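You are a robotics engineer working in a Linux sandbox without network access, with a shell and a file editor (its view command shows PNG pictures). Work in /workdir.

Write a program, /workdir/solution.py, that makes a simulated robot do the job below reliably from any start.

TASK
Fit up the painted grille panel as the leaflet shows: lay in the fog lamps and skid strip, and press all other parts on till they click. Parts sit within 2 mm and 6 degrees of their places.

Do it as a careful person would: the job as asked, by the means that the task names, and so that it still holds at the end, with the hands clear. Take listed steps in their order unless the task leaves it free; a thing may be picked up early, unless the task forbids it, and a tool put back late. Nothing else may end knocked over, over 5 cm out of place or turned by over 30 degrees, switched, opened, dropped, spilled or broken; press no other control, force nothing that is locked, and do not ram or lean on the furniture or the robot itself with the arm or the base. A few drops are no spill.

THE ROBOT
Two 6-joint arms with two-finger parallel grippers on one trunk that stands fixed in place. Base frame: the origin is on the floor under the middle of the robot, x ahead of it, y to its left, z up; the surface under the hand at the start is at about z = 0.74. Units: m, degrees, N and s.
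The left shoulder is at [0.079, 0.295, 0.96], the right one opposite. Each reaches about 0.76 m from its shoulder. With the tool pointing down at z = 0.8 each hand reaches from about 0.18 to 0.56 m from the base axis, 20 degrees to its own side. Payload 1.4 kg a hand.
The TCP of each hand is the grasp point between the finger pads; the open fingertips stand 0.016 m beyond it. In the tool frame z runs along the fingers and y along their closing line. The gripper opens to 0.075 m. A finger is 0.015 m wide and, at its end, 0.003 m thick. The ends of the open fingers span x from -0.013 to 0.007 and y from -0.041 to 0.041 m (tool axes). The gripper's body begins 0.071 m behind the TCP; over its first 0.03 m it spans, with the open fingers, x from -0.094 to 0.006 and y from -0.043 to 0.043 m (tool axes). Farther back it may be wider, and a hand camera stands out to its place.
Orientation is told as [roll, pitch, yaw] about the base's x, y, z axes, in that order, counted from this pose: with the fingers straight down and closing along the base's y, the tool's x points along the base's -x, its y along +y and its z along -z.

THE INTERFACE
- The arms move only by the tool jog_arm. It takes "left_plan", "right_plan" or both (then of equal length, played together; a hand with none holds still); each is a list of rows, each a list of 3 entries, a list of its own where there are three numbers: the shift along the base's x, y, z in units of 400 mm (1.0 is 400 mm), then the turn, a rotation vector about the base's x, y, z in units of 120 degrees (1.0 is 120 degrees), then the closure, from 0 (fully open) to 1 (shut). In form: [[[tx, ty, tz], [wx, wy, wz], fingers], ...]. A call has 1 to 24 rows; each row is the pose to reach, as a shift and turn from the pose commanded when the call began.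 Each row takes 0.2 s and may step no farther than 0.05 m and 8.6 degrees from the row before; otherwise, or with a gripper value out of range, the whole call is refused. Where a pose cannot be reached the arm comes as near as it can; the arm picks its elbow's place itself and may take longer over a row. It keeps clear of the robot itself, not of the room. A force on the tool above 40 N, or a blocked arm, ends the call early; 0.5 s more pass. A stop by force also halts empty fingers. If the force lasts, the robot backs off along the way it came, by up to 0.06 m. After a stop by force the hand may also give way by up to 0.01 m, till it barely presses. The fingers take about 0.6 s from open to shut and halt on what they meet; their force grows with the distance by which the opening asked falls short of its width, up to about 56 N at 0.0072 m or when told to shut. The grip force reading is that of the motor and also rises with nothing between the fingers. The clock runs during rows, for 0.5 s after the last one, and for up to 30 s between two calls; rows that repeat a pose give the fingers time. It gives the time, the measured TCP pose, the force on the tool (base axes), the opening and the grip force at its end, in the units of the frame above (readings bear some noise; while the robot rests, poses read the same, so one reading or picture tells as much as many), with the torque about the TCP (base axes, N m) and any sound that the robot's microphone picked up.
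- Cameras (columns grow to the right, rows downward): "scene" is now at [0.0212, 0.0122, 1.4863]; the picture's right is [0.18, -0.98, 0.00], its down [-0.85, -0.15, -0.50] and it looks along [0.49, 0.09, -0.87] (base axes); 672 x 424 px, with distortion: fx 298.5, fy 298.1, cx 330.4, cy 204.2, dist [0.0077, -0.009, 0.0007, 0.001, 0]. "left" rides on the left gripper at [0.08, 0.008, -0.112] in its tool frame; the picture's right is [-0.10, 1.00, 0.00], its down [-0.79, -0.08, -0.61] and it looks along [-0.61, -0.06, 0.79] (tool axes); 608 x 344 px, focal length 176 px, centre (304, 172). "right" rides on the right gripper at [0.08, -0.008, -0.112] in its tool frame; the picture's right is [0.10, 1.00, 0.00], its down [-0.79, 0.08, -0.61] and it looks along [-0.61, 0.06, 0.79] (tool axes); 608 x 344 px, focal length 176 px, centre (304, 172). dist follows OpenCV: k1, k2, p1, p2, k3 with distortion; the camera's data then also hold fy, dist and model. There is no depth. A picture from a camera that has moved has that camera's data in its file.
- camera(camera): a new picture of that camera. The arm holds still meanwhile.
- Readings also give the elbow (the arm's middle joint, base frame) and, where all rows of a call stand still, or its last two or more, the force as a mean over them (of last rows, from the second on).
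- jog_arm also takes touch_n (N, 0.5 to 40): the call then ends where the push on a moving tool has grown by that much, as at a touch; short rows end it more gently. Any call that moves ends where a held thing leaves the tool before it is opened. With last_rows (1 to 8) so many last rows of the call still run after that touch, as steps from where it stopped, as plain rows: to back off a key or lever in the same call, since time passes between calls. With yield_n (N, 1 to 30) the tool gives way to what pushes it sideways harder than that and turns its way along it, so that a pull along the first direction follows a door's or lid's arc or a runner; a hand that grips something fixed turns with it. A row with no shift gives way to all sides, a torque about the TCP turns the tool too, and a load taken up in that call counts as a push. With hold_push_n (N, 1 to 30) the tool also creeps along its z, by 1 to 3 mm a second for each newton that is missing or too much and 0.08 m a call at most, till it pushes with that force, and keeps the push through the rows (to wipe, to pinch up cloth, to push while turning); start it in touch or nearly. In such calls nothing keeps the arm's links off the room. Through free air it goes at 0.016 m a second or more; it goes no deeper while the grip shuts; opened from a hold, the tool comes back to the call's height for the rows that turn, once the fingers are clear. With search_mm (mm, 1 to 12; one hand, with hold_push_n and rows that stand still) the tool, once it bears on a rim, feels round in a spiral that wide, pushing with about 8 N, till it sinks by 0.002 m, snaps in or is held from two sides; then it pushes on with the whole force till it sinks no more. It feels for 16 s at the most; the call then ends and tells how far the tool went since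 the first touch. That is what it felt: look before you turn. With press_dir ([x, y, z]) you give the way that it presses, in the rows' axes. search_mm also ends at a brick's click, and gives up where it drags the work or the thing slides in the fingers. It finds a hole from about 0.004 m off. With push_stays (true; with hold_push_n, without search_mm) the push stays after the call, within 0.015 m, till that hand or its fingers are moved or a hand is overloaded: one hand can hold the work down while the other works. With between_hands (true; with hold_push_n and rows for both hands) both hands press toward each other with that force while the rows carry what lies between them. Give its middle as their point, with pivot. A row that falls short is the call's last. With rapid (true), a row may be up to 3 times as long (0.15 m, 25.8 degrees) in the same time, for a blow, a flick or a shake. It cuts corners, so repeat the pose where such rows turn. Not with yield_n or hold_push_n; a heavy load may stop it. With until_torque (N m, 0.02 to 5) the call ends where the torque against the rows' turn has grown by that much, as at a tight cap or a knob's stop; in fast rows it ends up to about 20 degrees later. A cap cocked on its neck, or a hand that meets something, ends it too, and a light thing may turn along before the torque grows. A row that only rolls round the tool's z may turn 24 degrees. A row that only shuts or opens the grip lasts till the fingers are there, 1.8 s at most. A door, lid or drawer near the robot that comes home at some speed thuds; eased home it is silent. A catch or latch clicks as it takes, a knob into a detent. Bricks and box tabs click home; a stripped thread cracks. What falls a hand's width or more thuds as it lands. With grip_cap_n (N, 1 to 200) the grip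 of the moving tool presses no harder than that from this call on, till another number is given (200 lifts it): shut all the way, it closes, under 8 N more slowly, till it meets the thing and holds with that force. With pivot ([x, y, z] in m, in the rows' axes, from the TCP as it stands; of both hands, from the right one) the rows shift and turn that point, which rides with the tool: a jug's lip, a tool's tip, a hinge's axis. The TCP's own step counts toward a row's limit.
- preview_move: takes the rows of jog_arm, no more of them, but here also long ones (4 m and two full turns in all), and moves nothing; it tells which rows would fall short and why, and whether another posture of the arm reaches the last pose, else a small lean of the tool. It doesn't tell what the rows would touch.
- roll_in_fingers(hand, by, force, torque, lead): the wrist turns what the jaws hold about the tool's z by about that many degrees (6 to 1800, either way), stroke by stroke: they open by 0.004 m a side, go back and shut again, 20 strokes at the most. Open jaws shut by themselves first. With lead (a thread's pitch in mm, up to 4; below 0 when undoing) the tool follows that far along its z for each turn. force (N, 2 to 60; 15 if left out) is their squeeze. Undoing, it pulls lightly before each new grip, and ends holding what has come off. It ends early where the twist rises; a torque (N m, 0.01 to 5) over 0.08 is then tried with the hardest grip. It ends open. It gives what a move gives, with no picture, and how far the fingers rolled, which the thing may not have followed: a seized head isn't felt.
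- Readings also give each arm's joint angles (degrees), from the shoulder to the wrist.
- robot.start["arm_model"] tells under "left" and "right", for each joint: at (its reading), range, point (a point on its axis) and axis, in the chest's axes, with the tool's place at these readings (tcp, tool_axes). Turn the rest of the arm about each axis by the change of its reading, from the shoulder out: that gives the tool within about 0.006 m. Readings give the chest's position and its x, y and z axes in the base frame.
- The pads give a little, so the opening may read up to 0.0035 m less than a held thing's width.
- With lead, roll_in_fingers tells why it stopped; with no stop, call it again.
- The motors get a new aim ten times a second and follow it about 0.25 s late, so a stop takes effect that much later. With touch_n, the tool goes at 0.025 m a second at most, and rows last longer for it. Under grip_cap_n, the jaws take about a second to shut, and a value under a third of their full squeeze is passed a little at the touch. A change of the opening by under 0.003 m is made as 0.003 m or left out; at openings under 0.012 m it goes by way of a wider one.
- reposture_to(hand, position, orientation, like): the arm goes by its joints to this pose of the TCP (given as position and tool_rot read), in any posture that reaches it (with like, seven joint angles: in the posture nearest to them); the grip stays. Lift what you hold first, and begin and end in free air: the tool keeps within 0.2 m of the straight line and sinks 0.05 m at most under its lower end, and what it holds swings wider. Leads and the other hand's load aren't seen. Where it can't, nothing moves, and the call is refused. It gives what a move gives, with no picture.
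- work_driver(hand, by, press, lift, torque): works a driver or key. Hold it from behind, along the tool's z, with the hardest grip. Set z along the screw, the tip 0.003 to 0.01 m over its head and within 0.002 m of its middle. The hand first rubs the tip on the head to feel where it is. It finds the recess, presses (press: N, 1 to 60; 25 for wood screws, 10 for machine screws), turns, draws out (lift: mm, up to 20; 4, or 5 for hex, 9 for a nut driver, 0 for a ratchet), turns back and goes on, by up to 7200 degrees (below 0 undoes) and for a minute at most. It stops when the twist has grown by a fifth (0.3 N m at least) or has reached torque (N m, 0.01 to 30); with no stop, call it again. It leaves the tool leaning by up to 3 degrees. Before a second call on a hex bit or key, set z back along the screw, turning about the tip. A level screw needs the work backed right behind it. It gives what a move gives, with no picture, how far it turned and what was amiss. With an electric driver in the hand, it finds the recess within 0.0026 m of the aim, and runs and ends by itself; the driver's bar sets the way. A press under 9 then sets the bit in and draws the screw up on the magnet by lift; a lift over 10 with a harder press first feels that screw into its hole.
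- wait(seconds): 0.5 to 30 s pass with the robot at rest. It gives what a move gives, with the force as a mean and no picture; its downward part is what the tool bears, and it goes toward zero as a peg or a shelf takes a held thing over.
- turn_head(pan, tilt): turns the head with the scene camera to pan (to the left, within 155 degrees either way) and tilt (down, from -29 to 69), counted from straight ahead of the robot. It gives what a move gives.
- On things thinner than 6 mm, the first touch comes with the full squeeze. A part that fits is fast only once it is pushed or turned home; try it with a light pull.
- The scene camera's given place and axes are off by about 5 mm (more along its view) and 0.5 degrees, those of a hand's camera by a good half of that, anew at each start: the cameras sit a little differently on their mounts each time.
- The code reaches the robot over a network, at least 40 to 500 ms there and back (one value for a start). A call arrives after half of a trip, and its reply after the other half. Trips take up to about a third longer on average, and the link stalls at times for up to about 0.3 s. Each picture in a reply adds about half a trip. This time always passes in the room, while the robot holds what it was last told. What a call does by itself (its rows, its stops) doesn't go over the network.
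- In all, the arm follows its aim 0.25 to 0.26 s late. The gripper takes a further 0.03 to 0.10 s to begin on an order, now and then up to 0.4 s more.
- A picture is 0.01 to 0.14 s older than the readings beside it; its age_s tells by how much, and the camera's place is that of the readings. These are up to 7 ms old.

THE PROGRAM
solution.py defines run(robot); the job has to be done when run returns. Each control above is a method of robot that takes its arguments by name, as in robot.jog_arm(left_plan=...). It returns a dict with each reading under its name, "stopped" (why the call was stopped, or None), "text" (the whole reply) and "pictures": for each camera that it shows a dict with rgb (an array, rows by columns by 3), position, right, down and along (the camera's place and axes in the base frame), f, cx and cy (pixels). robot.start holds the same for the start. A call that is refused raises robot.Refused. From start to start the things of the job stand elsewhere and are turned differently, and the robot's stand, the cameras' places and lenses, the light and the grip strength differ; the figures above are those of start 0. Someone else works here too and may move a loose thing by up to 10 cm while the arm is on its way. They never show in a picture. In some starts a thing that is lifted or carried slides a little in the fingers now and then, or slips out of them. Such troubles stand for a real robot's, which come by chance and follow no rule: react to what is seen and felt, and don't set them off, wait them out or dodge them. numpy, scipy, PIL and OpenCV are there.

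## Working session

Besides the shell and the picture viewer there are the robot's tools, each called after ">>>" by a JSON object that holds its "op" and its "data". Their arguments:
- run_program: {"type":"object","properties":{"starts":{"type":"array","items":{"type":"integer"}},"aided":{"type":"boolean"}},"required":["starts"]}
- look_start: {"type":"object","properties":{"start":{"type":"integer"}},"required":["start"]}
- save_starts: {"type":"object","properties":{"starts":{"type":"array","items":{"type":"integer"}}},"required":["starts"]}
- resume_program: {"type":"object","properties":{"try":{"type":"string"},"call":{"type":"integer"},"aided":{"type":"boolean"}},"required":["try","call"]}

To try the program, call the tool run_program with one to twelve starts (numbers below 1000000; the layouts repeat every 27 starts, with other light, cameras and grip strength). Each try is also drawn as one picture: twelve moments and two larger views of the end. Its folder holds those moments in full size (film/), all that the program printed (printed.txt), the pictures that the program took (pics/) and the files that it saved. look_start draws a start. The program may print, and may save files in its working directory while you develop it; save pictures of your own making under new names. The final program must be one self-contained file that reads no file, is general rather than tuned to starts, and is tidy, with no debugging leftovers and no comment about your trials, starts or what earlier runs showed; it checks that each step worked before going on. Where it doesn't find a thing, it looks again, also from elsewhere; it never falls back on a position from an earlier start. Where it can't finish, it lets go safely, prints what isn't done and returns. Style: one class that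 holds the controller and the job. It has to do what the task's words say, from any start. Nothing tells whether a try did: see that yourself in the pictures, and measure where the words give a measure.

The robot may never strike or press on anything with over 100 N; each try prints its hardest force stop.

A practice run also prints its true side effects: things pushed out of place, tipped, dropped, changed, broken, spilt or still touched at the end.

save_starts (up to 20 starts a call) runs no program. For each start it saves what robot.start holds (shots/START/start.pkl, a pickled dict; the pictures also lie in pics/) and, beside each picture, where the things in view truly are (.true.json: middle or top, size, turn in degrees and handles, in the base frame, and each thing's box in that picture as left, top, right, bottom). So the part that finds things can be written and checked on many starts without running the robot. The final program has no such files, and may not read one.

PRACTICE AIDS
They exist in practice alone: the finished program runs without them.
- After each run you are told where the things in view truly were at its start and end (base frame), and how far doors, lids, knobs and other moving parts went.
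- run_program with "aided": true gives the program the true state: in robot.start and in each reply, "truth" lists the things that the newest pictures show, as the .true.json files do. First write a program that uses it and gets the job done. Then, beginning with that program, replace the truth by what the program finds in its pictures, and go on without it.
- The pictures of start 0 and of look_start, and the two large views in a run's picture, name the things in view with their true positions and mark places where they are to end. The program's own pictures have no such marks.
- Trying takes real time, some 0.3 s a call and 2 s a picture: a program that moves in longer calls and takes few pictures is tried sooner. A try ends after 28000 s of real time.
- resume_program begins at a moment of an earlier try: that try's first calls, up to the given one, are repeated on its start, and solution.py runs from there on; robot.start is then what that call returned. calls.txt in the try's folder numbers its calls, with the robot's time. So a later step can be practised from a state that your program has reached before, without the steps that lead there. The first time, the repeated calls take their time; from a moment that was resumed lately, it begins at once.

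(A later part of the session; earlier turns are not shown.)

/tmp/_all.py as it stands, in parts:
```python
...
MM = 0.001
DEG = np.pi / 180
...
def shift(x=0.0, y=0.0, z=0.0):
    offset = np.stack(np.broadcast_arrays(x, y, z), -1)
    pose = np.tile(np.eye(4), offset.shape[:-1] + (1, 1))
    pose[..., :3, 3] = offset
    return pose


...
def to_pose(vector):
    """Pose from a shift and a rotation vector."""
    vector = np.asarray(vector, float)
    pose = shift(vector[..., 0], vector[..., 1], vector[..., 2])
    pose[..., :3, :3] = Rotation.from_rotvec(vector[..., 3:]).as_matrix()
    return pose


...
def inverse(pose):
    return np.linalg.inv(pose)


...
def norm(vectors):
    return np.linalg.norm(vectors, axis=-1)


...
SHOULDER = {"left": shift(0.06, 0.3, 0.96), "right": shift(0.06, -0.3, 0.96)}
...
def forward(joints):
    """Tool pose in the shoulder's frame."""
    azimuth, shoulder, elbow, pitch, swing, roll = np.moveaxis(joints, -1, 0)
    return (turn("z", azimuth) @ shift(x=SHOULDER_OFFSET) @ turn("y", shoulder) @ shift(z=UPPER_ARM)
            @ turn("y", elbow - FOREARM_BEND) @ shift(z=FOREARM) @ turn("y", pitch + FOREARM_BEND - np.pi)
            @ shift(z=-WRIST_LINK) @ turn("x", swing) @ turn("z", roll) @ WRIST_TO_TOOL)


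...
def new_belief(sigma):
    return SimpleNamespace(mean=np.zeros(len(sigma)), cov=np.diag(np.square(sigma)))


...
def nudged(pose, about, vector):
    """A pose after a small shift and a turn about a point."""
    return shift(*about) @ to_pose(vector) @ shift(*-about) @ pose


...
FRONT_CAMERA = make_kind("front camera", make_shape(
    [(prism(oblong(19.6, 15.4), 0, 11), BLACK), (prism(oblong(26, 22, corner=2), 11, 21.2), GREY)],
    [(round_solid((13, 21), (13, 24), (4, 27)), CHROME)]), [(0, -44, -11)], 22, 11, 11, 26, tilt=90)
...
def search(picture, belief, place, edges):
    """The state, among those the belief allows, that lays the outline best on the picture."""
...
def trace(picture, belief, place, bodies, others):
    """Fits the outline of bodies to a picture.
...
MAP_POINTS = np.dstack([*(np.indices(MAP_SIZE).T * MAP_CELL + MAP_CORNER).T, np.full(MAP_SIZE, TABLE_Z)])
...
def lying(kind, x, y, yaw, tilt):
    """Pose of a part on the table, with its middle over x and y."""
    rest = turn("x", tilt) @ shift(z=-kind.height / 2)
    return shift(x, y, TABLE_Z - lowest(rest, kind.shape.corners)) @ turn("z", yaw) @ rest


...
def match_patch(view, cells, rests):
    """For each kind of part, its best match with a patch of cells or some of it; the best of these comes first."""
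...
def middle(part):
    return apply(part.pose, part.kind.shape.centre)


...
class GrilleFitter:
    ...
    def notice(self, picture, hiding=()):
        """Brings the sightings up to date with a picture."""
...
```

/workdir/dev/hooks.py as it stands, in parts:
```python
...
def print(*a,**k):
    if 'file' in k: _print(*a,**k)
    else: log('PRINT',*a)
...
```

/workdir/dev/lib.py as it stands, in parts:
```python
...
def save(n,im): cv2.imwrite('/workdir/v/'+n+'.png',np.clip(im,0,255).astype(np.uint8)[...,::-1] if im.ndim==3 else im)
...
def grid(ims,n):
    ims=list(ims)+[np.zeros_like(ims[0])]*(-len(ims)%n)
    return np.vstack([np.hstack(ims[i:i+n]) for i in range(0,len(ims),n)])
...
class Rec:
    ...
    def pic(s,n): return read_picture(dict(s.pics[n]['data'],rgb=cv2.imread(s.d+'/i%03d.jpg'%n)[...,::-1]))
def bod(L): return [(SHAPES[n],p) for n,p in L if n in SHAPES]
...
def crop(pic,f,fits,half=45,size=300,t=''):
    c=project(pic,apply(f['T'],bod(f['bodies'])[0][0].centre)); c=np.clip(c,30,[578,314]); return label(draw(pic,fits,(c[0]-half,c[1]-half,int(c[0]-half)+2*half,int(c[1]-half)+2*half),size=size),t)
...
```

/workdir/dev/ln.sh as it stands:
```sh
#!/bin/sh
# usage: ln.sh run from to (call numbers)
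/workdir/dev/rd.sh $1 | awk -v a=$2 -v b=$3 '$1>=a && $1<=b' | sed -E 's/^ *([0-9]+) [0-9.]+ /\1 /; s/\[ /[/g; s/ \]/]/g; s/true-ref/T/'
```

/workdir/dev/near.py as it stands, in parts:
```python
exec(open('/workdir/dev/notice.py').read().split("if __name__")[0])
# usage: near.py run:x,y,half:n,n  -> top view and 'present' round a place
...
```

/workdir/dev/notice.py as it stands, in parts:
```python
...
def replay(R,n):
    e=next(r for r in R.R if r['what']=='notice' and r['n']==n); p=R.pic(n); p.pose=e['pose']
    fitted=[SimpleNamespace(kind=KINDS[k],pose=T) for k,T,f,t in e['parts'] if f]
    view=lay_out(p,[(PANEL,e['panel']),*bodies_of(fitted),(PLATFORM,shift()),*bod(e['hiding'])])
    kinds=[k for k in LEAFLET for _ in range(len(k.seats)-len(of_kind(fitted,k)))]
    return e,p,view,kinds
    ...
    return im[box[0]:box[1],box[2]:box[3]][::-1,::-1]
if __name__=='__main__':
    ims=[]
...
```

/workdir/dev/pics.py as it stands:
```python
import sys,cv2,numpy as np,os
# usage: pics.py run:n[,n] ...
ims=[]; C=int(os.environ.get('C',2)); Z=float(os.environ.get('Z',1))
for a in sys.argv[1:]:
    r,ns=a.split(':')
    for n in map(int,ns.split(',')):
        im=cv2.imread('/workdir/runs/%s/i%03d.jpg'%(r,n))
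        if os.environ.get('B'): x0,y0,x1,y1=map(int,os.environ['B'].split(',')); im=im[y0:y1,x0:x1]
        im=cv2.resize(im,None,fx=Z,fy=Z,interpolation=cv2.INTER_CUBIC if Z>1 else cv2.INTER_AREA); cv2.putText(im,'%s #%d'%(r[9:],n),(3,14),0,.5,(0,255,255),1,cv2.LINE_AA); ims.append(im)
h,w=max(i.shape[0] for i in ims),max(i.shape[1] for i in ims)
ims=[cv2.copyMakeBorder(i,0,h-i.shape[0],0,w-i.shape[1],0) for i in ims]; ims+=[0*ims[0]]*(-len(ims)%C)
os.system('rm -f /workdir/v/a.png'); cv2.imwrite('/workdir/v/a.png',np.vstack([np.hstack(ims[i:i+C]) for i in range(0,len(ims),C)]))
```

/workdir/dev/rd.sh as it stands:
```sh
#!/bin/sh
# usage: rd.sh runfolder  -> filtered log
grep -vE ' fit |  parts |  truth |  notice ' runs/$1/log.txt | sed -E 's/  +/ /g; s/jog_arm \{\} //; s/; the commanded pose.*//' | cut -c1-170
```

```bash
cd /workdir && for r in runs/01[789]_*; do echo -n "${r#runs/}: "; grep -E 'PLAN cam| press cam|front camera' $r/log.txt | sed -E 's/.*PLAN cam (left|right) cost ([0-9]+).* (w[0-9]+) (seat|STOP).*tilt ([0-9]+)/\3 \4 t\5;/; s/.*PLAN cam (left|right) cost ([0-9]+).* (w[0-9]+) (seat|STOP).*/\3 \4 t?;/; s/.* press cam.* (ok|NOCLICK)/\1;/; s/.*Trouble: the front camera (.*)/[\1]/; s/.*Trouble: (.*)/[\1]/; s/.*Not done.*//' | tr '\n' ' '; echo; done | grep -v ': *$' | cut -c1-260; echo; grep -h ' truth ' runs/01[789]_*/log.txt | tr ' ' '\n' | sed -E 's/\(.*,0\.([0-9]{3})\)/ \1 /' | awk 'NF==3 && $2<765 {c[$1" "$3]++} END{for(k in c) print k, c[k]}' | sort | tr '\n' ';'
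```

```text
017_start11: w26 STOP t90;  462  850.0       #127 fit front camera share 0.44 len 23 surprise 3.8 w26 seat t90;  483  899.8       #130 fit front camera share 0.95 len 31 surprise 0.3  486  903.4       #131 fit front camera share 0.83 len 32 surprise 1.7  490  
017_start14: w26 STOP t90;  555 1126.7       #128 fit front camera share 0.46 len 20 surprise 3.7  559 1131.9       #129 fit front camera share 0.38 len 14 surprise 1.1 w26 seat t90;  578 1173.9       #132 fit front camera share 0.92 len 30 surprise 0.7  581 1
017_start15: w26 STOP t90;  490 1067.8       #126 fit front camera share 0.69 len 27 surprise 0.8  495 1075.4       #127 fit front camera share 0.50 len 23 surprise 1.4 w26 seat t90;  510 1113.3       #130 fit front camera share 0.95 len 30 surprise 0.7  513 1
017_start17: w35 STOP t90;  475  924.0       #123 fit front camera share 0.85 len 34 surprise 1.3  478  927.6       #124 fit front camera share 0.28 len 9 surprise 1.2 w26 STOP t90;  493  957.5       #127 fit front camera share 0.81 len 33 surprise 0.6  496  9
017_start20: w26 seat t90;  487  979.7       #125 fit front camera share 0.82 len 33 surprise 0.8  490  983.7       #126 fit front camera share 0.79 len 33 surprise 1.1  495  990.1       #127 fit front camera share 0.88 len 33 surprise 1.2 ok; 
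017_start21: w31 STOP t90;  467  918.8       #122 fit front camera share 0.75 len 20 surprise 0.9 w26 seat t90;  485  958.7       #125 fit front camera share 0.96 len 38 surprise 1.1  488  962.3       #126 fit front camera share 0.88 len 37 surprise 0.8  493  
017_start24: w26 STOP t90;  629 1178.2       #169 fit front camera share 0.78 len 34 surprise 0.9  632 1182.1       #170 fit front camera share 0.55 len 26 surprise 1.5 w26 seat t90;  649 1214.7       #173 fit front camera share 0.89 len 36 surprise 0.7  652 1
017_start25: w27 STOP t90;  522  994.8       #140 fit front camera share 0.80 len 33 surprise 0.6  525  998.3       #141 fit front camera share 0.69 len 31 surprise 1.1 w26 seat t90;  542 1028.8       #144 fit front camera share 0.95 len 37 surprise 0.6  546 1
017_start8: w26 STOP t90;  619 1324.6       #169 fit front camera share 0.90 len 41 surprise 0.7  622 1329.3       #170 fit front camera share 0.49 len 24 surprise 0.6 w26 seat t90;  637 1367.5       #173 fit front camera share 0.92 len 29 surprise 0.5  640 13
018_start10: w26 STOP t90;  560 1125.5       #138 fit front camera share 0.74 len 30 surprise 0.7  563 1129.2       #139 fit front camera share 0.48 len 22 surprise 0.9 w26 seat t90;  581 1169.0       #142 fit front camera share 0.92 len 28 surprise 0.5  584 1
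018_start2: w26 seat t90;  538 1019.6       #130 fit front camera share 0.81 len 31 surprise 0.5  542 1024.8       #131 fit front camera share 0.88 len 34 surprise 1.3  545 1028.3       #132 fit front camera share 0.91 len 30 surprise 1.7  548 1031.5       #13
018_start20: w26 seat t90;  569 1123.7       #150 fit front camera share 0.84 len 34 surprise 0.6  572 1127.8       #151 fit front camera share 0.75 len 31 surprise 1.0  576 1132.9       #152 fit front camera share 0.89 len 32 surprise 1.9 ok; 
018_start5: w31 STOP t90;  586 1106.8       #138 fit front camera share 0.88 len 23 surprise 0.7  589 1110.7       #139 fit front camera share 0.82 len 23 surprise 1.3 w26 seat t90;  611 1162.9       #142 fit front camera share 0.92 len 29 surprise 0.6  614 11
018_start6: w26 STOP t90;  567 1345.6       #137 fit front camera share 0.89 len 19 surprise 0.7 w26 seat t90;  588 1398.3       #140 fit front camera share 0.90 len 29 surprise 0.8  591 1403.2       #141 fit front camera share 0.93 len 32 surprise 2.2  594 14
019_start28: w26 seat t90;  515  994.1       #131 fit front camera share 0.95 len 29 surprise 0.8  519  998.9       #132 fit front camera share 0.93 len 31 surprise 0.7  523 1003.4       #133 fit front camera share 0.94 len 26 surprise 1.4 ok; 
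019_start34: w27 STOP t90;  510 1061.7       #129 fit front camera share 0.83 len 36 surprise 1.6 w26 seat t90;  533 1117.6       #132 fit front camera share 0.96 len 30 surprise 0.6  536 1121.5       #133 fit front camera share 0.92 len 31 surprise 1.8  541 1
019_start39: w26 STOP t90;  545 1301.5       #133 fit front camera share 0.79 len 32 surprise 0.9  548 1306.3       #134 fit front camera share 0.61 len 28 surprise 1.0 w26 seat t90;  565 1346.4       #137 fit front camera share 0.98 len 31 surprise 1.0  568 1
019_start40: w26 seat t90;  533 1020.3       #131 fit front camera share 0.84 len 34 surprise 0.5  536 1023.7       #132 fit front camera share 0.79 len 33 surprise 1.0  540 1028.0       #133 fit front camera share 0.86 len 32 surprise 0.9 ok; 
019_start43: w26 STOP t90;  653 1204.2       #160 fit front camera share 0.71 len 36 surprise 0.7 w26 seat t90;  672 1239.1       #163 fit front camera share 0.83 len 26 surprise 0.7  676 1244.1       #164 fit front camera share 0.77 len 24 surprise 0.8  681 1
019_start45: w26 STOP t90;  613 1278.7       #147 fit front camera share 0.89 len 36 surprise 0.9  616 1282.5       #148 fit front camera share 0.68 len 30 surprise 1.3 w26 seat t74;  632 1318.4       #151 fit front camera share 0.86 len 27 surprise 0.7  635 1
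019_start47: w26 seat t90;  550 1106.5       #134 fit front camera share 0.85 len 26 surprise 0.6  553 1110.5       #135 fit front camera share 0.94 len 31 surprise 1.6  557 1115.5       #136 fit front camera share 0.93 len 25 surprise 1.2 ok; 

cam t74 2;cam t90 60;fog t0 99;radar t0 65;ring t0 104;run t0 105;s1 t0 48;s2 t0 47;s3 t0 47;s4 t0 42;sens t0 110;strip t0 70;tow t0 59;
```

```bash
cd /workdir && cat src/a_core.py && sed -n '/^def trace/,/^def find_panel/p' src/c_vision.py
```

```text
"""Fits up the grille panel: finds each part, takes it, sets it in its place and presses it home."""
import re
from copy import deepcopy
from types import SimpleNamespace

import cv2
import numpy as np
from scipy.optimize import linear_sum_assignment
from scipy.spatial import ConvexHull
from scipy.spatial.transform import Rotation

MM = 0.001
DEG = np.pi / 180
TABLE_Z = 0.74
PANEL_Z = 0.774


# Poses are 4 x 4 matrices; most helpers also take stacks of them.

def shift(x=0.0, y=0.0, z=0.0):
    offset = np.stack(np.broadcast_arrays(x, y, z), -1)
    pose = np.tile(np.eye(4), offset.shape[:-1] + (1, 1))
    pose[..., :3, 3] = offset
    return pose


def turn(axis, angle):
    i, j = {"x": (1, 2), "y": (2, 0), "z": (0, 1)}[axis]
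    pose = np.tile(np.eye(4), np.shape(angle) + (1, 1))
    pose[..., i, i] = pose[..., j, j] = np.cos(angle)
    pose[..., j, i] = np.sin(angle)
    pose[..., i, j] = -np.sin(angle)
    return pose


def to_pose(vector):
    """Pose from a shift and a rotation vector."""
    vector = np.asarray(vector, float)
    pose = shift(vector[..., 0], vector[..., 1], vector[..., 2])
    pose[..., :3, :3] = Rotation.from_rotvec(vector[..., 3:]).as_matrix()
    return pose


def to_vector(pose):
    return np.concatenate([pose[..., :3, 3], Rotation.from_matrix(pose[..., :3, :3]).as_rotvec()], -1)


def inverse(pose):
    return np.linalg.inv(pose)


def apply(pose, points):
    points = np.asarray(points, float)
    if points.ndim == 1:
        return pose[..., :3, :3] @ points + pose[..., :3, 3]
    return points @ np.swapaxes(pose[..., :3, :3], -1, -2) + pose[..., None, :3, 3]


def norm(vectors):
    return np.linalg.norm(vectors, axis=-1)


def difference(pose, origin):
    """The shift and the rotation vector that lead from one pose to another."""
    return np.concatenate([(pose - origin)[..., :3, 3], to_vector(pose @ inverse(origin))[..., 3:]], -1)


# The arm. Joints: azimuth, shoulder, elbow, wrist pitch, wrist swing, roll.

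SHOULDER = {"left": shift(0.06, 0.3, 0.96), "right": shift(0.06, -0.3, 0.96)}
FINGERS_DOWN = turn("y", np.pi)
WRIST_TO_TOOL = shift(-0.044, 0, -0.1663) @ FINGERS_DOWN
SHOULDER_OFFSET, UPPER_ARM, FOREARM, FOREARM_BEND, WRIST_LINK = 0.02, 0.264, 0.25224, 13.76 * DEG, 0.074
JOINT_LOW = np.array([-140, -60, 27, -86, -80, -117]) * DEG
JOINT_HIGH = np.array([140, 115, 165, 86, 80, 117]) * DEG
FRICTION = np.array([0.17, 0.33, 0.26, 0.15, 0.19, 0.16]) * DEG
STIFFNESS = np.array([80, 80, 80, 10, 10, 10])


def forward(joints):
    """Tool pose in the shoulder's frame."""
    azimuth, shoulder, elbow, pitch, swing, roll = np.moveaxis(joints, -1, 0)
    return (turn("z", azimuth) @ shift(x=SHOULDER_OFFSET) @ turn("y", shoulder) @ shift(z=UPPER_ARM)
            @ turn("y", elbow - FOREARM_BEND) @ shift(z=FOREARM) @ turn("y", pitch + FOREARM_BEND - np.pi)
            @ shift(z=-WRIST_LINK) @ turn("x", swing) @ turn("z", roll) @ WRIST_TO_TOOL)


def backward(pose):
    """Joint angles for a tool pose in the shoulder's frame; the elbow is straight if it is too far."""
    wrist = pose @ inverse(WRIST_TO_TOOL)
    azimuth = np.arctan2(wrist[..., 1, 3], wrist[..., 0, 3])
    wrist = turn("z", -azimuth) @ wrist
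    lean = np.arctan2(wrist[..., 0, 2], wrist[..., 2, 2])
    swing = -np.arcsin(np.clip(wrist[..., 1, 2], -1, 1))
    roll = np.arctan2(wrist[..., 1, 0], wrist[..., 1, 1])
    out = wrist[..., 0, 3] + WRIST_LINK * np.sin(lean) - SHOULDER_OFFSET
    up = wrist[..., 2, 3] + WRIST_LINK * np.cos(lean)
    bend = np.arccos(np.clip((out**2 + up**2 - UPPER_ARM**2 - FOREARM**2) / (2 * UPPER_ARM * FOREARM), -1, 1))
    shoulder = np.arctan2(out, up) - np.arctan2(FOREARM * np.sin(bend), UPPER_ARM + FOREARM * np.cos(bend))
    elbow = bend + FOREARM_BEND
    return np.stack([azimuth, shoulder, elbow, lean + np.pi - shoulder - elbow, swing, roll], -1)


def yielding(joints):
    """How far each joint gives for a newton that pushes the fingertips up."""
    heights = apply(forward(joints[..., None, :] + 1e-5 * np.eye(7, 6)), [0, 0, 0.015])[..., 2]
    return (heights[..., :6] - heights[..., 6:]) / 1e-5 / STIFFNESS


# What is estimated for each arm: how it differs from its readings, and the pose of the part it deals with.

OFFSETS, BASE, MOUNT, GIVE, LOCAL, PART = (slice(6 * k, 6 * k + 6) for k in range(6))
LOCAL_SIGMA = np.array([0.09, 0.07, 0.09, 0.17, 0.15, 0.2]) * DEG
GIVE_MEAN = np.array([0.13, 0.045, 0.045, 0.4, 0.17, 0.09]) * DEG
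STATE_SIGMA = np.concatenate([np.array([1, 2, 2, 3.5, 1.5, 3.5]) * DEG, [16 * MM, 9 * MM, 9 * MM], [0.7 * DEG] * 3,
                              [2 * MM, 2.5 * MM, 3.5 * MM], [0.35 * DEG] * 3, 0.6 * GIVE_MEAN, LOCAL_SIGMA, [MM] * 6])


def true_joints(arm, states, joints):
    """Joint angles for their readings, with offsets, sag under gravity and play in the gears."""
    _, shoulder, elbow, pitch, _, _ = np.moveaxis(joints, -1, 0)
    upper, fore = UPPER_ARM * np.sin(shoulder), FOREARM * np.sin(shoulder + elbow - FOREARM_BEND)
    hand = apply(forward(joints * [0, 1, 1, 1, 1, 1]), [-0.025, 0, -0.09])
    at_wrist = 6.2 * WRIST_LINK * np.sin(shoulder + elbow + pitch) + 6.9 * (hand[..., 0] - SHOULDER_OFFSET - upper - fore)
    at_elbow = at_wrist + 20.3 * fore
    loads = np.stack(np.broadcast_arrays(arm.play, at_elbow + 32.6 * upper, at_elbow, at_wrist,
                                         -np.tanh(hand[..., 1] / 0.007), 0), -1)
    actual = joints + states[..., OFFSETS] + states[..., LOCAL] + states[..., GIVE] * loads
    actual[..., 3] += states[..., GIVE][..., 5] * np.tanh(at_wrist / 0.1)
    return actual


def true_tool(arm, states, joints):
    return SHOULDER[arm.name] @ to_pose(states[..., BASE]) @ forward(true_joints(arm, states, joints))


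def joints_for(arm, poses):
    """The joint readings at which the tool truly has these poses in the room."""
    joints = wanted = backward(inverse(SHOULDER[arm.name] @ to_pose(arm.belief.mean[BASE])) @ poses)
    for _ in range(2):
        joints = joints + wanted - true_joints(arm, arm.belief.mean, joints)
    return joints


def new_belief(sigma):
    return SimpleNamespace(mean=np.zeros(len(sigma)), cov=np.diag(np.square(sigma)))


def loosen(belief, block, sigma, keep=0.0):
    """Keeps only a share of what is known about a block of the state and adds new doubt."""
    belief.mean[block] *= keep
    belief.cov[block] *= keep
    belief.cov[:, block] *= keep
    belief.cov[block, block] += np.diag(np.square(sigma))


def root_of(belief):
    return np.linalg.cholesky(belief.cov + 1e-14 * np.eye(len(belief.mean)))


def adjust(belief, misfit, sigma, start=None, outlier=np.inf, shared=0.0):
    """The belief after learning that misfit(state) is zero, within sigma and an error shared by all entries."""
    root, size = root_of(belief), len(belief.mean)
    place = np.append(np.zeros(size) if start is None else np.linalg.solve(root, start - belief.mean), 0)
    for _ in range(3):
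        state = belief.mean + root @ place[:size]
        values = misfit(np.vstack([state, state + 1e-3 * root.T]))
        slopes = np.vstack([(values[1:] - values[0]) / 1e-3, np.full(values.shape[1], shared)])
        errors = values[0] + shared * place[size]
        weighted = slopes / np.square(sigma) / (1 + (errors / outlier) ** 2) ** 2
        information = weighted @ slopes.T + np.eye(size + 1)
        place -= np.linalg.solve(information, weighted @ errors + place)
    return SimpleNamespace(mean=belief.mean + root @ place[:size], surprise=norm(place),
                           cov=root @ inverse(information)[:size, :size] @ root.T)


def nudged(pose, about, vector):
    """A pose after a small shift and a turn about a point."""
    return shift(*about) @ to_pose(vector) @ shift(*-about) @ pose
def trace(picture, belief, place, bodies, others):
    """Fits the outline of bodies to a picture.

    place(states) gives the pose of the bodies' common frame in the camera's; others, in the camera's frame, may
    hide them. Returns the new belief, with the share and the length of the outline that was found.
    """
    def edges_at(state):
        pose = place(state)
        edges = outline(picture, moved(pose, bodies), others)
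        edges.points = apply(inverse(pose), edges.points)
        return edges

    def misfit(states):
        return ((project(picture, apply(place(states), edges.points)) - targets) * edges.across).sum(-1)

    unseen = SimpleNamespace(mean=belief.mean, cov=belief.cov, surprise=0.0, share=0.0, length=0.0)
    edges = edges_at(belief.mean)
    if edges.weight.sum() < 4 or len(edges.points) < 6:
        return unseen
    state = search(picture, belief, place, edges)
    image = cv2.GaussianBlur(picture.rgb, (0, 0), 0.7)
    for reach in (3, 2, 1.5):
        edges = edges_at(state)
        if edges.weight.sum() < 4:
            return unseen
        pixels = project(picture, apply(place(state), edges.points))
        offsets = np.arange(-reach - 1, reach + 1.1, 0.5)
        profile = (sample(image, pixels + offsets[:, None, None] * edges.across) * edges.contrast).sum(-1)
        slope = profile[2:] - profile[:-2]
        peaks = np.where((slope[1:-1] >= slope[2:]) & (slope[1:-1] > slope[:-2]), slope[1:-1], 0)
        index, column = (peaks / (1 + (offsets[2:-2, None] / reach) ** 2)).argmax(0), np.arange(len(pixels))
        before, peak, after = (slope[index + k, column] for k in range(3))
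        fine = np.clip(0.25 * (after - before) / np.maximum(2 * peak - before - after, 1e-6), -0.25, 0.25)
        targets = pixels + (offsets[index + 2] + fine)[:, None] * edges.across
        weight = edges.weight * np.clip((peaks[index, column] - 4) / 8, 1e-6, 1)
        sigma = 0.3 * np.sqrt((1 + weight.sum() / 60) / weight)
        fit = adjust(belief, misfit, sigma, state, outlier=0.6 * reach, shared=0.2)
        state = fit.mean
    fit.length = weight @ (np.abs(misfit(state)) < 1)
    fit.share = fit.length / edges.weight.sum()
    return fit


def top_view(picture, image, xs, ys, z):
    """An image of the picture, laid out on a level grid with x along its rows."""
    grid = np.stack(np.broadcast_arrays(xs[:, None], ys[None], z), -1)
    return sample(image, project(picture, apply(inverse(picture.pose), grid)))


def find_panel(picture):
```

```bash
cd /workdir && cat dev/lib.py dev/seefit.py; dev/ln.sh 019_start45 600 660 | cut -c1-150
```

```text
"""dev: load the src pieces into one namespace, with a tap on trace()"""
import glob,pickle,json,time,sys,os
_src=''.join(open(f).read() for f in sorted(glob.glob('/workdir/src/[a-y]_*.py')))
_src=_src.replace("    fit.share = fit.length /","    fit.dbg=(edges,targets,weight,misfit(state),project(picture, apply(place(state), edges.points)))\n    fit.share = fit.length /")
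open('/tmp/_all.py','w').write(_src)
exec(compile(_src,'/tmp/_all.py','exec'))
np.set_printoptions(precision=2,suppress=True,linewidth=200)
def save(n,im): cv2.imwrite('/workdir/v/'+n+'.png',np.clip(im,0,255).astype(np.uint8)[...,::-1] if im.ndim==3 else im)
def toolread(r,h):
    T=shift(*r[h+'_position']); T[:3,:3]=Rotation.from_euler('xyz',r[h+'_tool_rot'],degrees=True).as_matrix(); return T@FINGERS_DOWN
def oldlog(st):
    D=f'/workdir/runs/006_start{st}'; L=pickle.load(open(D+'/log.pkl','rb'))
    for i,(t,r) in enumerate(L):
        if t.startswith('cam'): yield t,(lambda r=r:read_picture(list(pickle.load(open(D+'/'+r['pictures'],'rb')).values())[0])),L[i-1][1]
def start(st): return pickle.load(open(f'/workdir/shots/{st}/start.pkl','rb'))
def truth(st): return json.load(open(f'/workdir/shots/{st}/pics/000_scene.true.json'))['things']
def draw(pic,fits,box=None,z=2,size=None):
    if box is None: box=(0,0,pic.rgb.shape[1],pic.rgb.shape[0])
    x0,y0,x1,y1=[int(v) for v in box]
    if size: z=size/(x1-x0)
    M=np.array([[z,0,(0.5-x0)*z-.5],[0,z,(0.5-y0)*z-.5]])
    im=cv2.warpAffine(pic.rgb,M,(int(round((x1-x0)*z)),int(round((y1-y0)*z))),flags=cv2.INTER_CUBIC).clip(0,255).astype(np.uint8)
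    for f in fits:
        if not hasattr(f,'dbg'): continue
        e,t,w,r,px=f.dbg
        for p,ww,rr,w0 in zip(px,w,r,e.weight):
            q=M@[*p,1]; cv2.circle(im,(int(q[0]*16),int(q[1]*16)),12,(0,255,0) if abs(rr)<1 and ww>.3*w0 else (255,0,0),-1,cv2.LINE_AA,4)
    return im
def grid(ims,n):
    ims=list(ims)+[np.zeros_like(ims[0])]*(-len(ims)%n)
    return np.vstack([np.hstack(ims[i:i+n]) for i in range(0,len(ims),n)])
KINDS={k.name:k for k in LEAFLET}
def truth_parts(T):
    out=[]
    for t in T:
        k=KINDS.get(t['name'])
        if k: out.append(SimpleNamespace(kind=k,tilt=k.tilt,pose=lying(k,*t['centre'][:2],t['yaw']*DEG,k.tilt),seat=None))
    return out
def rpy(T): return Rotation.from_matrix((T@FINGERS_DOWN)[:3,:3]).as_euler('xyz',degrees=True).round().astype(int)
SHAPES={k.name:k.shape for k in LEAFLET+[BLOCK]}; SHAPES.update({'panel':PANEL,'palm':PALM,'f1':FINGERS[1],'f-1':FINGERS[-1]})
class Rec:
    def __init__(s,name):
        s.d='/workdir/runs/'+name; s.R=pickle.load(open(s.d+'/rec.pkl','rb')); s.pics={r['n']:r for r in s.R if r['what']=='pic'}; s.fits=[r for r in s.R if r['what']=='fit']
    def pic(s,n): return read_picture(dict(s.pics[n]['data'],rgb=cv2.imread(s.d+'/i%03d.jpg'%n)[...,::-1]))
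def bod(L): return [(SHAPES[n],p) for n,p in L if n in SHAPES]
def asfit(pic,f,key='T'):
    e=outline(pic,moved(f[key],bod(f['bodies'])),bod(f['others'])); px=project(pic,e.points)
    return SimpleNamespace(dbg=(e,px,e.weight,0*e.weight,px))
def label(im,t): im=np.ascontiguousarray(im); cv2.putText(im,str(t),(3,14),0,.45,(255,255,0),1,cv2.LINE_AA); return im
def crop(pic,f,fits,half=45,size=300,t=''):
    c=project(pic,apply(f['T'],bod(f['bodies'])[0][0].centre)); c=np.clip(c,30,[578,314]); return label(draw(pic,fits,(c[0]-half,c[1]-half,int(c[0]-half)+2*half,int(c[1]-half)+2*half),size=size),t)
def plot(series,w=300,h=200,t='',lim=None):
    im=np.full((h,w,3),255,np.uint8); A=np.vstack([np.column_stack(s) for s in series]); lo,hi=(A.min(0),A.max(0)) if lim is None else np.array(lim,float)
    for s,c in zip(series,[(200,0,0),(0,0,220),(0,150,0),(200,120,0),(0,0,0),(150,0,150)]*9):
        P=((np.column_stack(s)-lo)/(hi-lo+1e-9)*[w-20,-(h-36)]+[10,h-16]).astype(np.int32); cv2.polylines(im,[P],False,c,1,cv2.LINE_AA)
        for p in P: cv2.circle(im,tuple(int(v) for v in p),2,c,-1)
    cv2.putText(im,'%s y %.2f..%.2f'%(t,lo[1],hi[1]),(3,12),0,.4,(0,0,0),1,cv2.LINE_AA); cv2.putText(im,'x %.2f..%.2f'%(lo[0],hi[0]),(3,h-3),0,.4,(0,0,0),1,cv2.LINE_AA); im[:,-1]=0; im[-1]=0; return im
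def picjoints(R,n):
    h=R.pics[n]['cam']; st=int(R.d.split('start')[1])%27; r=start(st)
    mount=inverse(toolread(r,h))@read_picture(r['pictures'][h]).pose
    T=read_picture(dict(R.pics[n]['data'],rgb=np.zeros((2,2,3)))).pose@inverse(mount)
    return h,T,backward(inverse(SHOULDER[h])@T)
exec(open('/workdir/dev/lib.py').read())
# usage: seefit.py run:n[,n..] ... -> each part fit in those pictures
ims=[]; half=int(os.environ.get('H',36)); cols=int(os.environ.get('C',4)); size=int(os.environ.get('S',300))
for a in sys.argv[1:]:
    r,ns=a.split(':'); R=Rec(r)
    for n in map(int,ns.split(',')):
        p=R.pic(n); F=[f for f in R.fits if f['n']==n and f['name']!='panel']
        if os.environ.get('LAST'): F=F[-1:]
        for f in F: ims.append(crop(p,f,[asfit(p,f)],half,size,'%s #%d %.2f'%(r[9:],n,f['share'])))
save('a',grid(ims,cols))
606 F [-1.0, -0.9, 16.7] w 0.0 heard: snap
607 press tow right L0/-0 [11, 17, 3] ok
610 PLAN cam right cost 93 at [188.4 -147.5] [0 22 22] -> [0 22 -88] w26 STOP [265.4 -425.2] #146 T [-1. 1.5 0.] yaw 110 tilt 90
613 sight #147 [-11.9 -0.2 25. -0.8 -0.2 1.7] T [-1.2 1.6 0.] yaw 110 tilt 90
615 felt 0.2 True
616 sight #148 [3.2 1.1 -4.2 -0.1 0.1 -0.] T [-1.1 1.5 0.] yaw 110 tilt 90
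620 picked #148 gap 25.1 grip [0.1 0. 1.4 -0. -0.1 0.] T [-0.8 0.7 -0.] yaw 110 tilt 90
623 #149 at [0.4 -20.5 -1.9 0. -0.1 -0.2] Fz 0 T [-0.8 3.7 20.] yaw 2 tilt 90
629 PLAN cam right cost 32 at [264.9 -418.5] [0 38 -88] -> [0 -52 5] w26 seat #150 T [0.5 1. 0.] yaw 2 tilt 74
632 sight #151 [-17.1 -1.1 23.3 -0.1 0.2 0.1] T [0.5 0.1 0.] yaw 2 tilt 74
634 felt 1.8 True
635 sight #152 [3. -0.7 -3.2 -0.2 0.1 0.] T [0.6 0.6 0.] yaw 2 tilt 74
641 picked #153 gap 25.1 grip [-0.2 0.2 0.6 -0. -0.1 0.3] T [-0.8 0.1 0.2] yaw 1 tilt 74
645 #154 at [1.9 -0.6 25.7 -0.5 -0.5 0.1] Fz 0 T [-2.4 0.4 27.5] yaw 96 tilt 15
647 #155 at [1.9 -0.7 14.1 -0.2 -0.4 0.1] Fz 0 T [-2.4 -0.6 16.5] yaw 96 tilt 16
649 #156 at [-0.6 2.2 9.4 1.2 -0.4 -0.2] Fz 6 T [-1.4 2.4 11.5] yaw 96 tilt 17
651 #157 at [-0.5 -0.3 6.7 0.4 -0.2 0.2] Fz 5 T [-2.4 2.4 8.5] yaw 96 tilt 16
653 #158 at [-1.2 1.7 9.6 0.7 -0. 0.1] Fz 6 T [-0.4 2.4 11.5] yaw 96 tilt 16
655 #159 at [-0.3 -0.3 6.6 0.6 0.1 -0.] Fz 4 T [-2.4 1.4 8.5] yaw 96 tilt 16
657 #160 at [0. -0.8 6.4 0.2 -0.3 0.1] Fz 4 T [-2.4 1.4 8.5] yaw 96 tilt 16
659 #161 at [-0.4 -1.1 6.4 0.5 -0.1 -0.] Fz 4 T [-3.4 1.4 8.5] yaw 96 tilt 16
```

```bash
cd /workdir && cat > dev/camtilt.py <<'EOF'
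exec(open('/workdir/dev/lib.py').read())
K=FRONT_CAMERA
for d in sorted(glob.glob('/workdir/runs/01[89]_*')):
    try: R=Rec(d.split('/')[-1])
    except Exception: continue
    log=open(d+'/log.txt').read(); out=[]
    for f in R.fits:
        m=re.search(r'sight #%d .*tilt (\d+)'%f['n'],log)
        if f['name']!=K.name or not m: continue
        p=R.pic(f['n']); base=f['T']@inverse(lying(K,0,0,0,90*DEG)); res=[]
        for t in (90,73.5):
            b=new_belief(np.array([2*MM,2*MM,1*MM,.3*DEG,.3*DEG,4*DEG]))
            g=trace(p,b,lambda s:base@to_pose(s)@lying(K,0,0,0,t*DEG),[(K.shape,shift())],bod(f['others'])); res.append(g)
        out.append('%s:%.2f/%.2f'%(m.group(1),res[0].share,res[1].share))
    if out: print(d[-11:],' '.join(out))
EOF
OMP_NUM_THREADS=1 timeout 500 python3 dev/camtilt.py
```

```text
018_start10 90:0.74/0.50 90:0.48/0.27 90:0.90/0.55 90:0.91/0.54
/018_start2 90:0.81/0.55 90:0.86/0.59 90:0.90/0.53
018_start20 90:0.82/0.59 90:0.73/0.46
/018_start5 90:0.88/0.49 90:0.79/0.36 90:0.90/0.55 90:0.89/0.53
/018_start6 90:0.89/0.57 90:0.89/0.53 90:0.93/0.55
019_start28 90:0.94/0.56 90:0.91/0.55
019_start34 90:0.80/0.44 90:0.94/0.59 90:0.90/0.54
019_start39 90:0.80/0.52 90:0.62/0.37 90:0.96/0.59 90:0.93/0.56
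019_start40 90:0.84/0.56 90:0.79/0.48
019_start43 90:0.70/0.53 90:0.82/0.58 90:0.76/0.54 90:0.84/0.57 90:0.83/0.53 90:0.64/0.39 90:0.96/0.60 90:0.95/0.57
019_start45 90:0.88/0.73 90:0.65/0.45 74:0.85/0.87 74:0.70/0.74 74:0.81/0.83 74:0.75/0.76 74:0.92/0.87 74:0.71/0.76 74:0.83/0.86 74:0.73/0.75
019_start47 90:0.84/0.61 90:0.93/0.61
```

```bash
cd /workdir && cat > /tmp/t.py <<'EOF'
exec(open('/workdir/dev/lib.py').read())
K=FRONT_CAMERA; ims=[]
for r,n in (('019_start45',151),('019_start39',137)):
    R=Rec(r); f=[f for f in R.fits if f['n']==n and f['name']==K.name][0]
    p=R.pic(f['n']); base=f['T']@inverse(lying(K,0,0,0,90*DEG))
    for t in (90,73.5):
        b=new_belief(np.array([2*MM,2*MM,1*MM,.3*DEG,.3*DEG,4*DEG]))
        g=trace(p,b,lambda s:base@to_pose(s)@lying(K,0,0,0,t*DEG),[(K.shape,shift())],bod(f['others']))
        ims.append(crop(p,f,[g],30,300,'%s %d %.2f %d'%(r[9:],t,g.share,g.length)))
save('a',grid(ims,4))
EOF
OMP_NUM_THREADS=1 timeout 500 python3 /tmp/t.py
```

```text
(no output)
```

View /workdir/v/a.png

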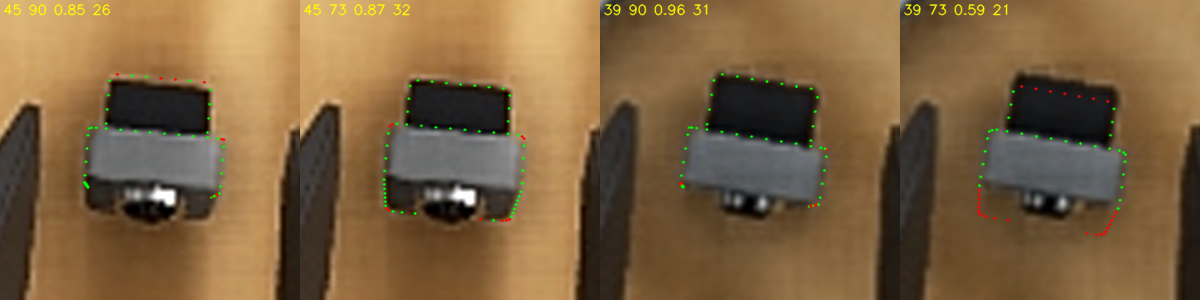

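```bash
cd /workdir && sed -n '1,/if __name__/p' dev/notice.py; cat > dev/camtilt2.py <<'EOF'
exec(open('/workdir/dev/notice.py').read().split("if __name__")[0])
K=FRONT_CAMERA
for d in sorted(glob.glob('/workdir/runs/01[89]_*')):
    try: R=Rec(d.split('/')[-1])
    except Exception: continue
    log=open(d+'/log.txt').read(); out=[]
    for x,y,n,t in re.findall(r'PLAN cam .* at \[ *([-\d.]+) +([-\d.]+) *\].*#(\d+) .*tilt (\d+)',log):
        e,p,view,kinds=replay(R,int(n)); c=np.array([float(x),float(y)])*MM
        cells=np.argwhere(view.present&(norm(MAP_POINTS[...,:2]-c)<.04))
        M=sorted(match_patch(view,cells,[(K,90*DEG),(K,73.5*DEG)]),key=lambda m:-m.tilt); res=[]
        for m in M:
            b=new_belief(np.array([2*MM,2*MM,1*MM,.3*DEG,.3*DEG,6*DEG]))
            res.append(trace(p,b,lambda s:inverse(p.pose)@nudged(m.pose,middle(m),s),[(K.shape,shift())],[]))
        out.append('%s: %.3f (%.0f/%.0f)'%(t,M[1].score/M[0].score,*[g.share*g.length for g in res]))
    if out: print(d[-11:],'  '.join(out),flush=True)
EOF
OMP_NUM_THREADS=1 timeout 500 python3 dev/camtilt2.py
```

```text
exec(open('/workdir/dev/lib.py').read())
SHORT={k.name:n for k,n in zip(LEAFLET,['s4','s3','s2','s1','fog','ring','run','sens','tow','cam','radar','strip','rivet'])}
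def brief(parts): return ' '.join('%s%s(%.3f,%.3f)%s%.1f'%(SHORT[p.kind.name],'/%d'%round(p.tilt/DEG) if p.tilt!=p.kind.tilt else '',*middle(p)[:2],'w' if p.whole else 'p',p.worth) for p in parts)
def replay(R,n):
    e=next(r for r in R.R if r['what']=='notice' and r['n']==n); p=R.pic(n); p.pose=e['pose']
    fitted=[SimpleNamespace(kind=KINDS[k],pose=T) for k,T,f,t in e['parts'] if f]
    view=lay_out(p,[(PANEL,e['panel']),*bodies_of(fitted),(PLATFORM,shift()),*bod(e['hiding'])])
    kinds=[k for k in LEAFLET for _ in range(len(k.seats)-len(of_kind(fitted,k)))]
    return e,p,view,kinds
def topim(p,view,found=(),bulky=None,box=(100,700,200,1000)):
    im=sample(p.rgb,project(p,apply(inverse(p.pose),MAP_POINTS))); im[~view.seen]*=.45
    if bulky is not None: im[bulky&grown(~bulky,.002)]=(255,0,0)
    im=im.clip(0,255).astype(np.uint8)
    for m in found:
        k=hull_of([m[0].covered]); im[grown(k,.002)&~k]=(0,255,0)
    return im[box[0]:box[1],box[2]:box[3]][::-1,::-1]
if __name__=='__main__':
018_start10 90: 0.851 (32/12)  90: 0.785 (30/11)
/018_start2 90: 0.861 (33/15)
018_start20 90: 0.877 (36/15)
/018_start5 90: 0.855 (19/6)  90: 0.767 (31/9)
/018_start6 90: 0.979 (25/12)  90: 0.758 (31/14)
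019_start28 90: 0.871 (32/25)
019_start34 90: 0.836 (28/8)  90: 0.784 (33/14)
019_start39 90: 0.891 (35/19)  90: 0.831 (32/11)
019_start40 90: 0.818 (26/12)
019_start43 90: 0.881 (28/11)  90: 0.935 (37/15)  90: 0.905 (35/13)  90: 0.853 (31/14)
019_start45 90: 0.832 (35/14)  74: 1.025 (25/35)  74: 1.023 (24/38)  74: 0.973 (17/36)  74: 1.001 (24/36)
019_start47 90: 0.828 (24/15)
```

```bash
cd /workdir && grep -n 'PRINT' runs/019_start39/log.txt | cut -c1-200; n=$(grep -m1 -n 'PRINT' runs/019_start39/log.txt | cut -d: -f1); sed -n "$((n-16)),$((n+6))p" runs/019_start39/log.txt | sed -E 's/  +/ /g' | cut -c1-200; python3 dev/pics.py 019_start39:196,197
```

```text
458: 631 1529.1 PRINT Trouble: no radar cover is in sight.
565: 769 1855.1 PRINT Trouble: the right arm was held up (stopped in row 6 (right hand): the force on the tool passed its limit at 40 N (the readings are from after the stop); the commanded pose is no
 616 1482.0 #152 fit panel share 0.00 len 0 surprise 0.0
 616 1482.0 notice #152 | extra 
 618 1489.1 #153 fit panel share 0.91 len 295 surprise 1.8
 618 1489.1 notice #153 | extra 
 621 1501.8 #154 fit panel share 0.95 len 155 surprise 1.5
 621 1501.8 notice #154 rivet(0.56,-0.02)p1.1 | extra 
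 623 1507.2 #155 fit panel share 0.96 len 180 surprise 0.9
 623 1507.2 notice #155 | extra 
 625 1512.8 #156 fit panel share 0.97 len 181 surprise 0.5
 625 1512.8 notice #156 | extra 
 627 1518.3 #157 fit panel share 0.95 len 176 surprise 1.0
 627 1518.3 notice #157 | extra 
 629 1523.7 #158 fit panel share 0.97 len 183 surprise 1.3
 629 1523.7 notice #158 | extra 
 631 1529.1 #159 fit panel share 0.96 len 178 surprise 0.8
 631 1529.1 notice #159 | extra 
 631 1529.1 PRINT Trouble: no radar cover is in sight.
 637 1544.9 notice #160 | extra 
 637 1544.9 SURVEY #160 {'radar': -1, 'rivet': -1} extra 0 block 1
 637 1544.9 parts rivet(0.56,-0.02)p1.1 rivet(0.48,-0.16)p0.8 rivet(0.21,-0.26)w1.0 strip(0.37,-0.36)w1.3
 637 1544.9 truth fog(0.403,0.273,0.776)t0 fog(0.436,-0.098,0.776)t0 strip(0.369,-0.372,0.746)t0 s4(0.491,0.094,0.779)t0 s3(0.464,0.091,0.779)t0 s2(0.436,0.089,0.779)t0 s1(0.408,0.086,0.779)t0 ring(0.
 637 1544.9 LOOKROUND radar cover
 640 1555.7 #161 fit panel share 0.00 len 0 surprise 0.0
```

View /workdir/v/a.png

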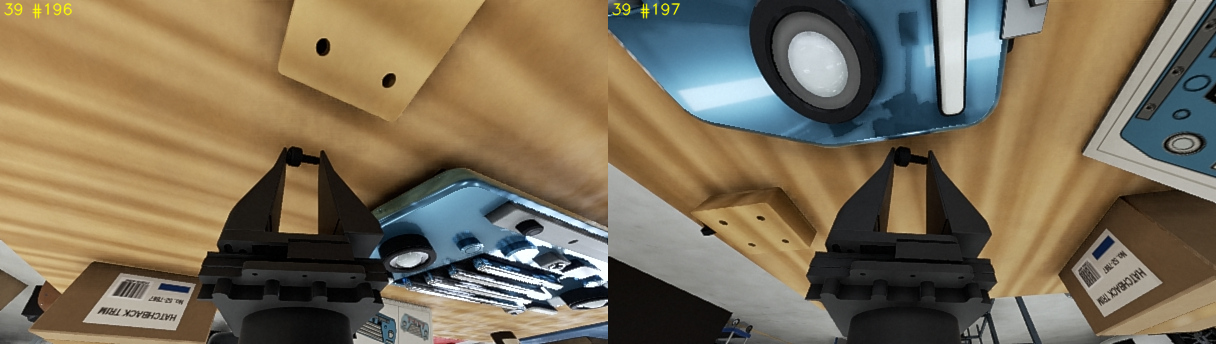

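```bash
cd /workdir && sed -n "553,570p" runs/019_start39/log.txt | sed -E 's/  +/ /g' | cut -c1-190; cat > /tmp/t.py <<'EOF'
exec(open('/workdir/dev/lib.py').read())
R=Rec('019_start39')
for r in R.R:
    if r['what']=='steer' and 762<=r['call']<=771:
        T=SHOULDER[r['arm']]@forward(r['q']); W=SHOULDER[r['arm']]@forward(r['w'][-1].astype(float))
        print(r['call'],r['by'][-2:],(r['q']/DEG).round(0),'tcp',(T[:3,3]*1e3).round(1),'err',((T-W)[:3,3]*1e3).round(1),r['F'])
EOF
OMP_NUM_THREADS=1 python3 /tmp/t.py; sed -n '768,771p' runs/019_start39/calls.txt | cut -c1-300
```

```text
 754 1815.8 PLAN rivet right cost 95 at [ 495.3 -164.7] [ 0 0 -98] -> [ 0 0 22] w31 STOP [ 383. -237.2] #193 
 758 1831.0 #194 fit panel share 0.82 len 160 surprise 3.0
 758 1831.0 #194 fit push rivet share 0.86 len 16 surprise 0.9
 758 1831.0 sight #194 [-0.5 0.2 43.3 -0.4 0.1 1.2] 
 760 1836.1 felt -0.1 True
 761 1836.1 #195 fit panel share 0.74 len 124 surprise 2.9
 761 1836.1 #195 fit push rivet share 0.83 len 14 surprise 1.7
 761 1836.1 sight #195 [-0.6 -1.5 -0.6 -0.1 -0.2 -0.3] 
 765 1843.9 picked #195 gap 27.6 grip [-0. -0. -0. -0. -0. -0.] 
 768 1852.3 #196 fit panel share 0.69 len 197 surprise 2.2
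 768 1852.3 #196 at [ 0.9 16.9 5.5 -0.5 -0.2 -0.2] Fz 0 
 769 1855.1 jog_arm {} F [0.0, -0.1, 0.0] w 0.0276 stopped in row 6 (right hand): the force on the tool passed its limit at 40 N (the readings are from after the stop); the commanded pose is
 769 1855.1 PRINT Trouble: the right arm was held up (stopped in row 6 (right hand): the force on the tool passed its limit at 40 N (the readings are from after the stop); the commanded pose
 773 1865.4 #197 fit panel share 0.80 len 134 surprise 2.5
 773 1865.4 #197 at [ 115.7 36. -51.7 0.6 -116.8 -31.3] Fz 1 
 780 1888.0 #198 fit panel share 0.97 len 245 surprise 0.6
 780 1888.0 notice #198 rivet(0.49,-0.16)p0.8 | extra 
 780 1888.0 PLAN rivet right cost 92 at [ 498.7 -163.7] [ 0 0 -95] -> [ 0 0 55] w31 STOP [ 417.9 -223.5] #198 
762 ['settle', 'go'] [  13.   48.   90.   42.   -1. -110.] tcp [ 479.1 -161.5  755.6] err [0.9 1.2 0.3] [ 1.4  0.2 -0.2]
763 ['settle', 'go'] [  13.   48.   90.   42.   -1. -110.] tcp [ 478.9 -163.3  755.8] err [ 1.3 -0.1  0.7] [1.1 0.2 0.4]
765 ['rise', 'go'] [  13.   46.   90.   45.   -1. -110.] tcp [ 478.1 -163.4  770. ] err [ 0.5  0.3 -0.4] [-0.2 -0.8 -1.6]
767 ['travel', 'cross'] [ 10.  36. 107.  38.  -1.  14.] tcp [ 382.9 -257.6  775.4] err [ 0.5 -0.2 -0.6] [0.5 0.  0.4]
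770 ['rise', 'go'] [ 10.  34. 107.  39.  -1.  15.] tcp [ 381.9 -257.3  785.9] err [-0.  -0.2  0.1] [ 0.4 -0.5 -1.2]
768 1852.7 s camera
769 1855.1 s jog_arm
770 1857.3 s jog_arm
771 1863.1 s jog_arm
```

```bash
cd /workdir && n=$(grep -m1 -n "robot's body" runs/019_start43/log.txt | cut -d: -f1); sed -n "$((n-40)),$((n+6))p" runs/019_start43/log.txt | grep -v ' fit \|PRINT.*held up' | sed -E 's/  +/ /g' | cut -c1-330
```

```text
 868 1595.6 sight #207 [11.5 1.5 21.8 0.5 0.2 1.4] 
 870 1599.0 felt 0.2 True
 871 1599.0 sight #208 [-0.1 0.1 -3.2 0.1 0.1 0.2] 
 875 1603.7 picked #209 gap 14.6 grip [-0.6 -0.1 -1.1 -0. 0. -0. ] 
 879 1615.9 #210 at [ 0.3 2.3 33.1 0.8 -0. -0.3] Fz 1 
 881 1617.3 #211 at [ 0.3 1.3 23.7 0.2 -0. -0.1] Fz 1 
 883 1619.8 #212 at [ 0.3 -0.3 7.9 0.6 0.1 0.4] Fz 1 
 884 1621.4 inserted rivet
 894 1641.4 jog_arm {} F [-0.4, -0.8, 16.3] w 0.0 heard: snap
 895 1642.9 press rivet right L1/-1 [10, 16, 2] ok
 899 1655.8 notice #214 rivet(0.20,-0.27)w0.7 rivet(0.18,-0.34)w0.9 | extra 
 899 1655.8 PLAN rivet right cost 157 at [ 174.3 -323.2] [1 9 3] -> [ 1 9 -28] w31 STOP [288.1 159.8] #214 
 903 1668.2 sight #215 [-5.1 -0.5 27.8 0. -0.5 -0.1] 
 905 1671.7 felt 4.5 False
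 907 1673.3 sight #216 [-2.9 0.3 26.1 -0.2 0.1 0. ] 
 911 1679.2 felt 9.1 False
 913 1680.5 sight #217 [-2.2 0.1 26.9 0. 0. -0. ] 
 919 1688.8 felt 15.4 False
 920 1690.2 PRINT Trouble: the fingers don't get round the push rivet.
 924 1700.7 notice #218 rivet(0.20,-0.27)w0.9 | extra 
 924 1700.7 PLAN rivet right cost 127 at [ 213.9 -271.2] [ 0 9 -5] -> [ 0 9 -61] w19 STOP [286.3 -66.3] #218 
 926 1709.9 jog_arm {} F [1.0, 0.4, 0.1] w 0.025 right hand out of reach, approached as far as the arm can: row 21 (row 21: the arm would meet the robot's body; short by 0.004 m and 5.0 degrees)
 928 1712.5 jog_arm {} F [0.7, 0.5, 0.1] w 0.0341 right hand out of reach, approached as far as the arm can: row 1 (row 1: the arm would meet the robot's body; short by 0.011 m and 0.0 degrees)
 930 1715.0 jog_arm {} F [-0.1, -0.7, 0.0] w 0.0429 right hand out of reach, approached as far as the arm can: row 1 (row 1: the arm would meet the robot's body; short by 0.01 m and 0.0 degrees)
 932 1717.4 jog_arm {} F [0.8, 0.5, 0.1] w 0.052 right hand out of reach, approached as far as the arm can: row 1 (row 1: the arm would meet the robot's body; short by 0.01 m and 0.0 degrees)
```

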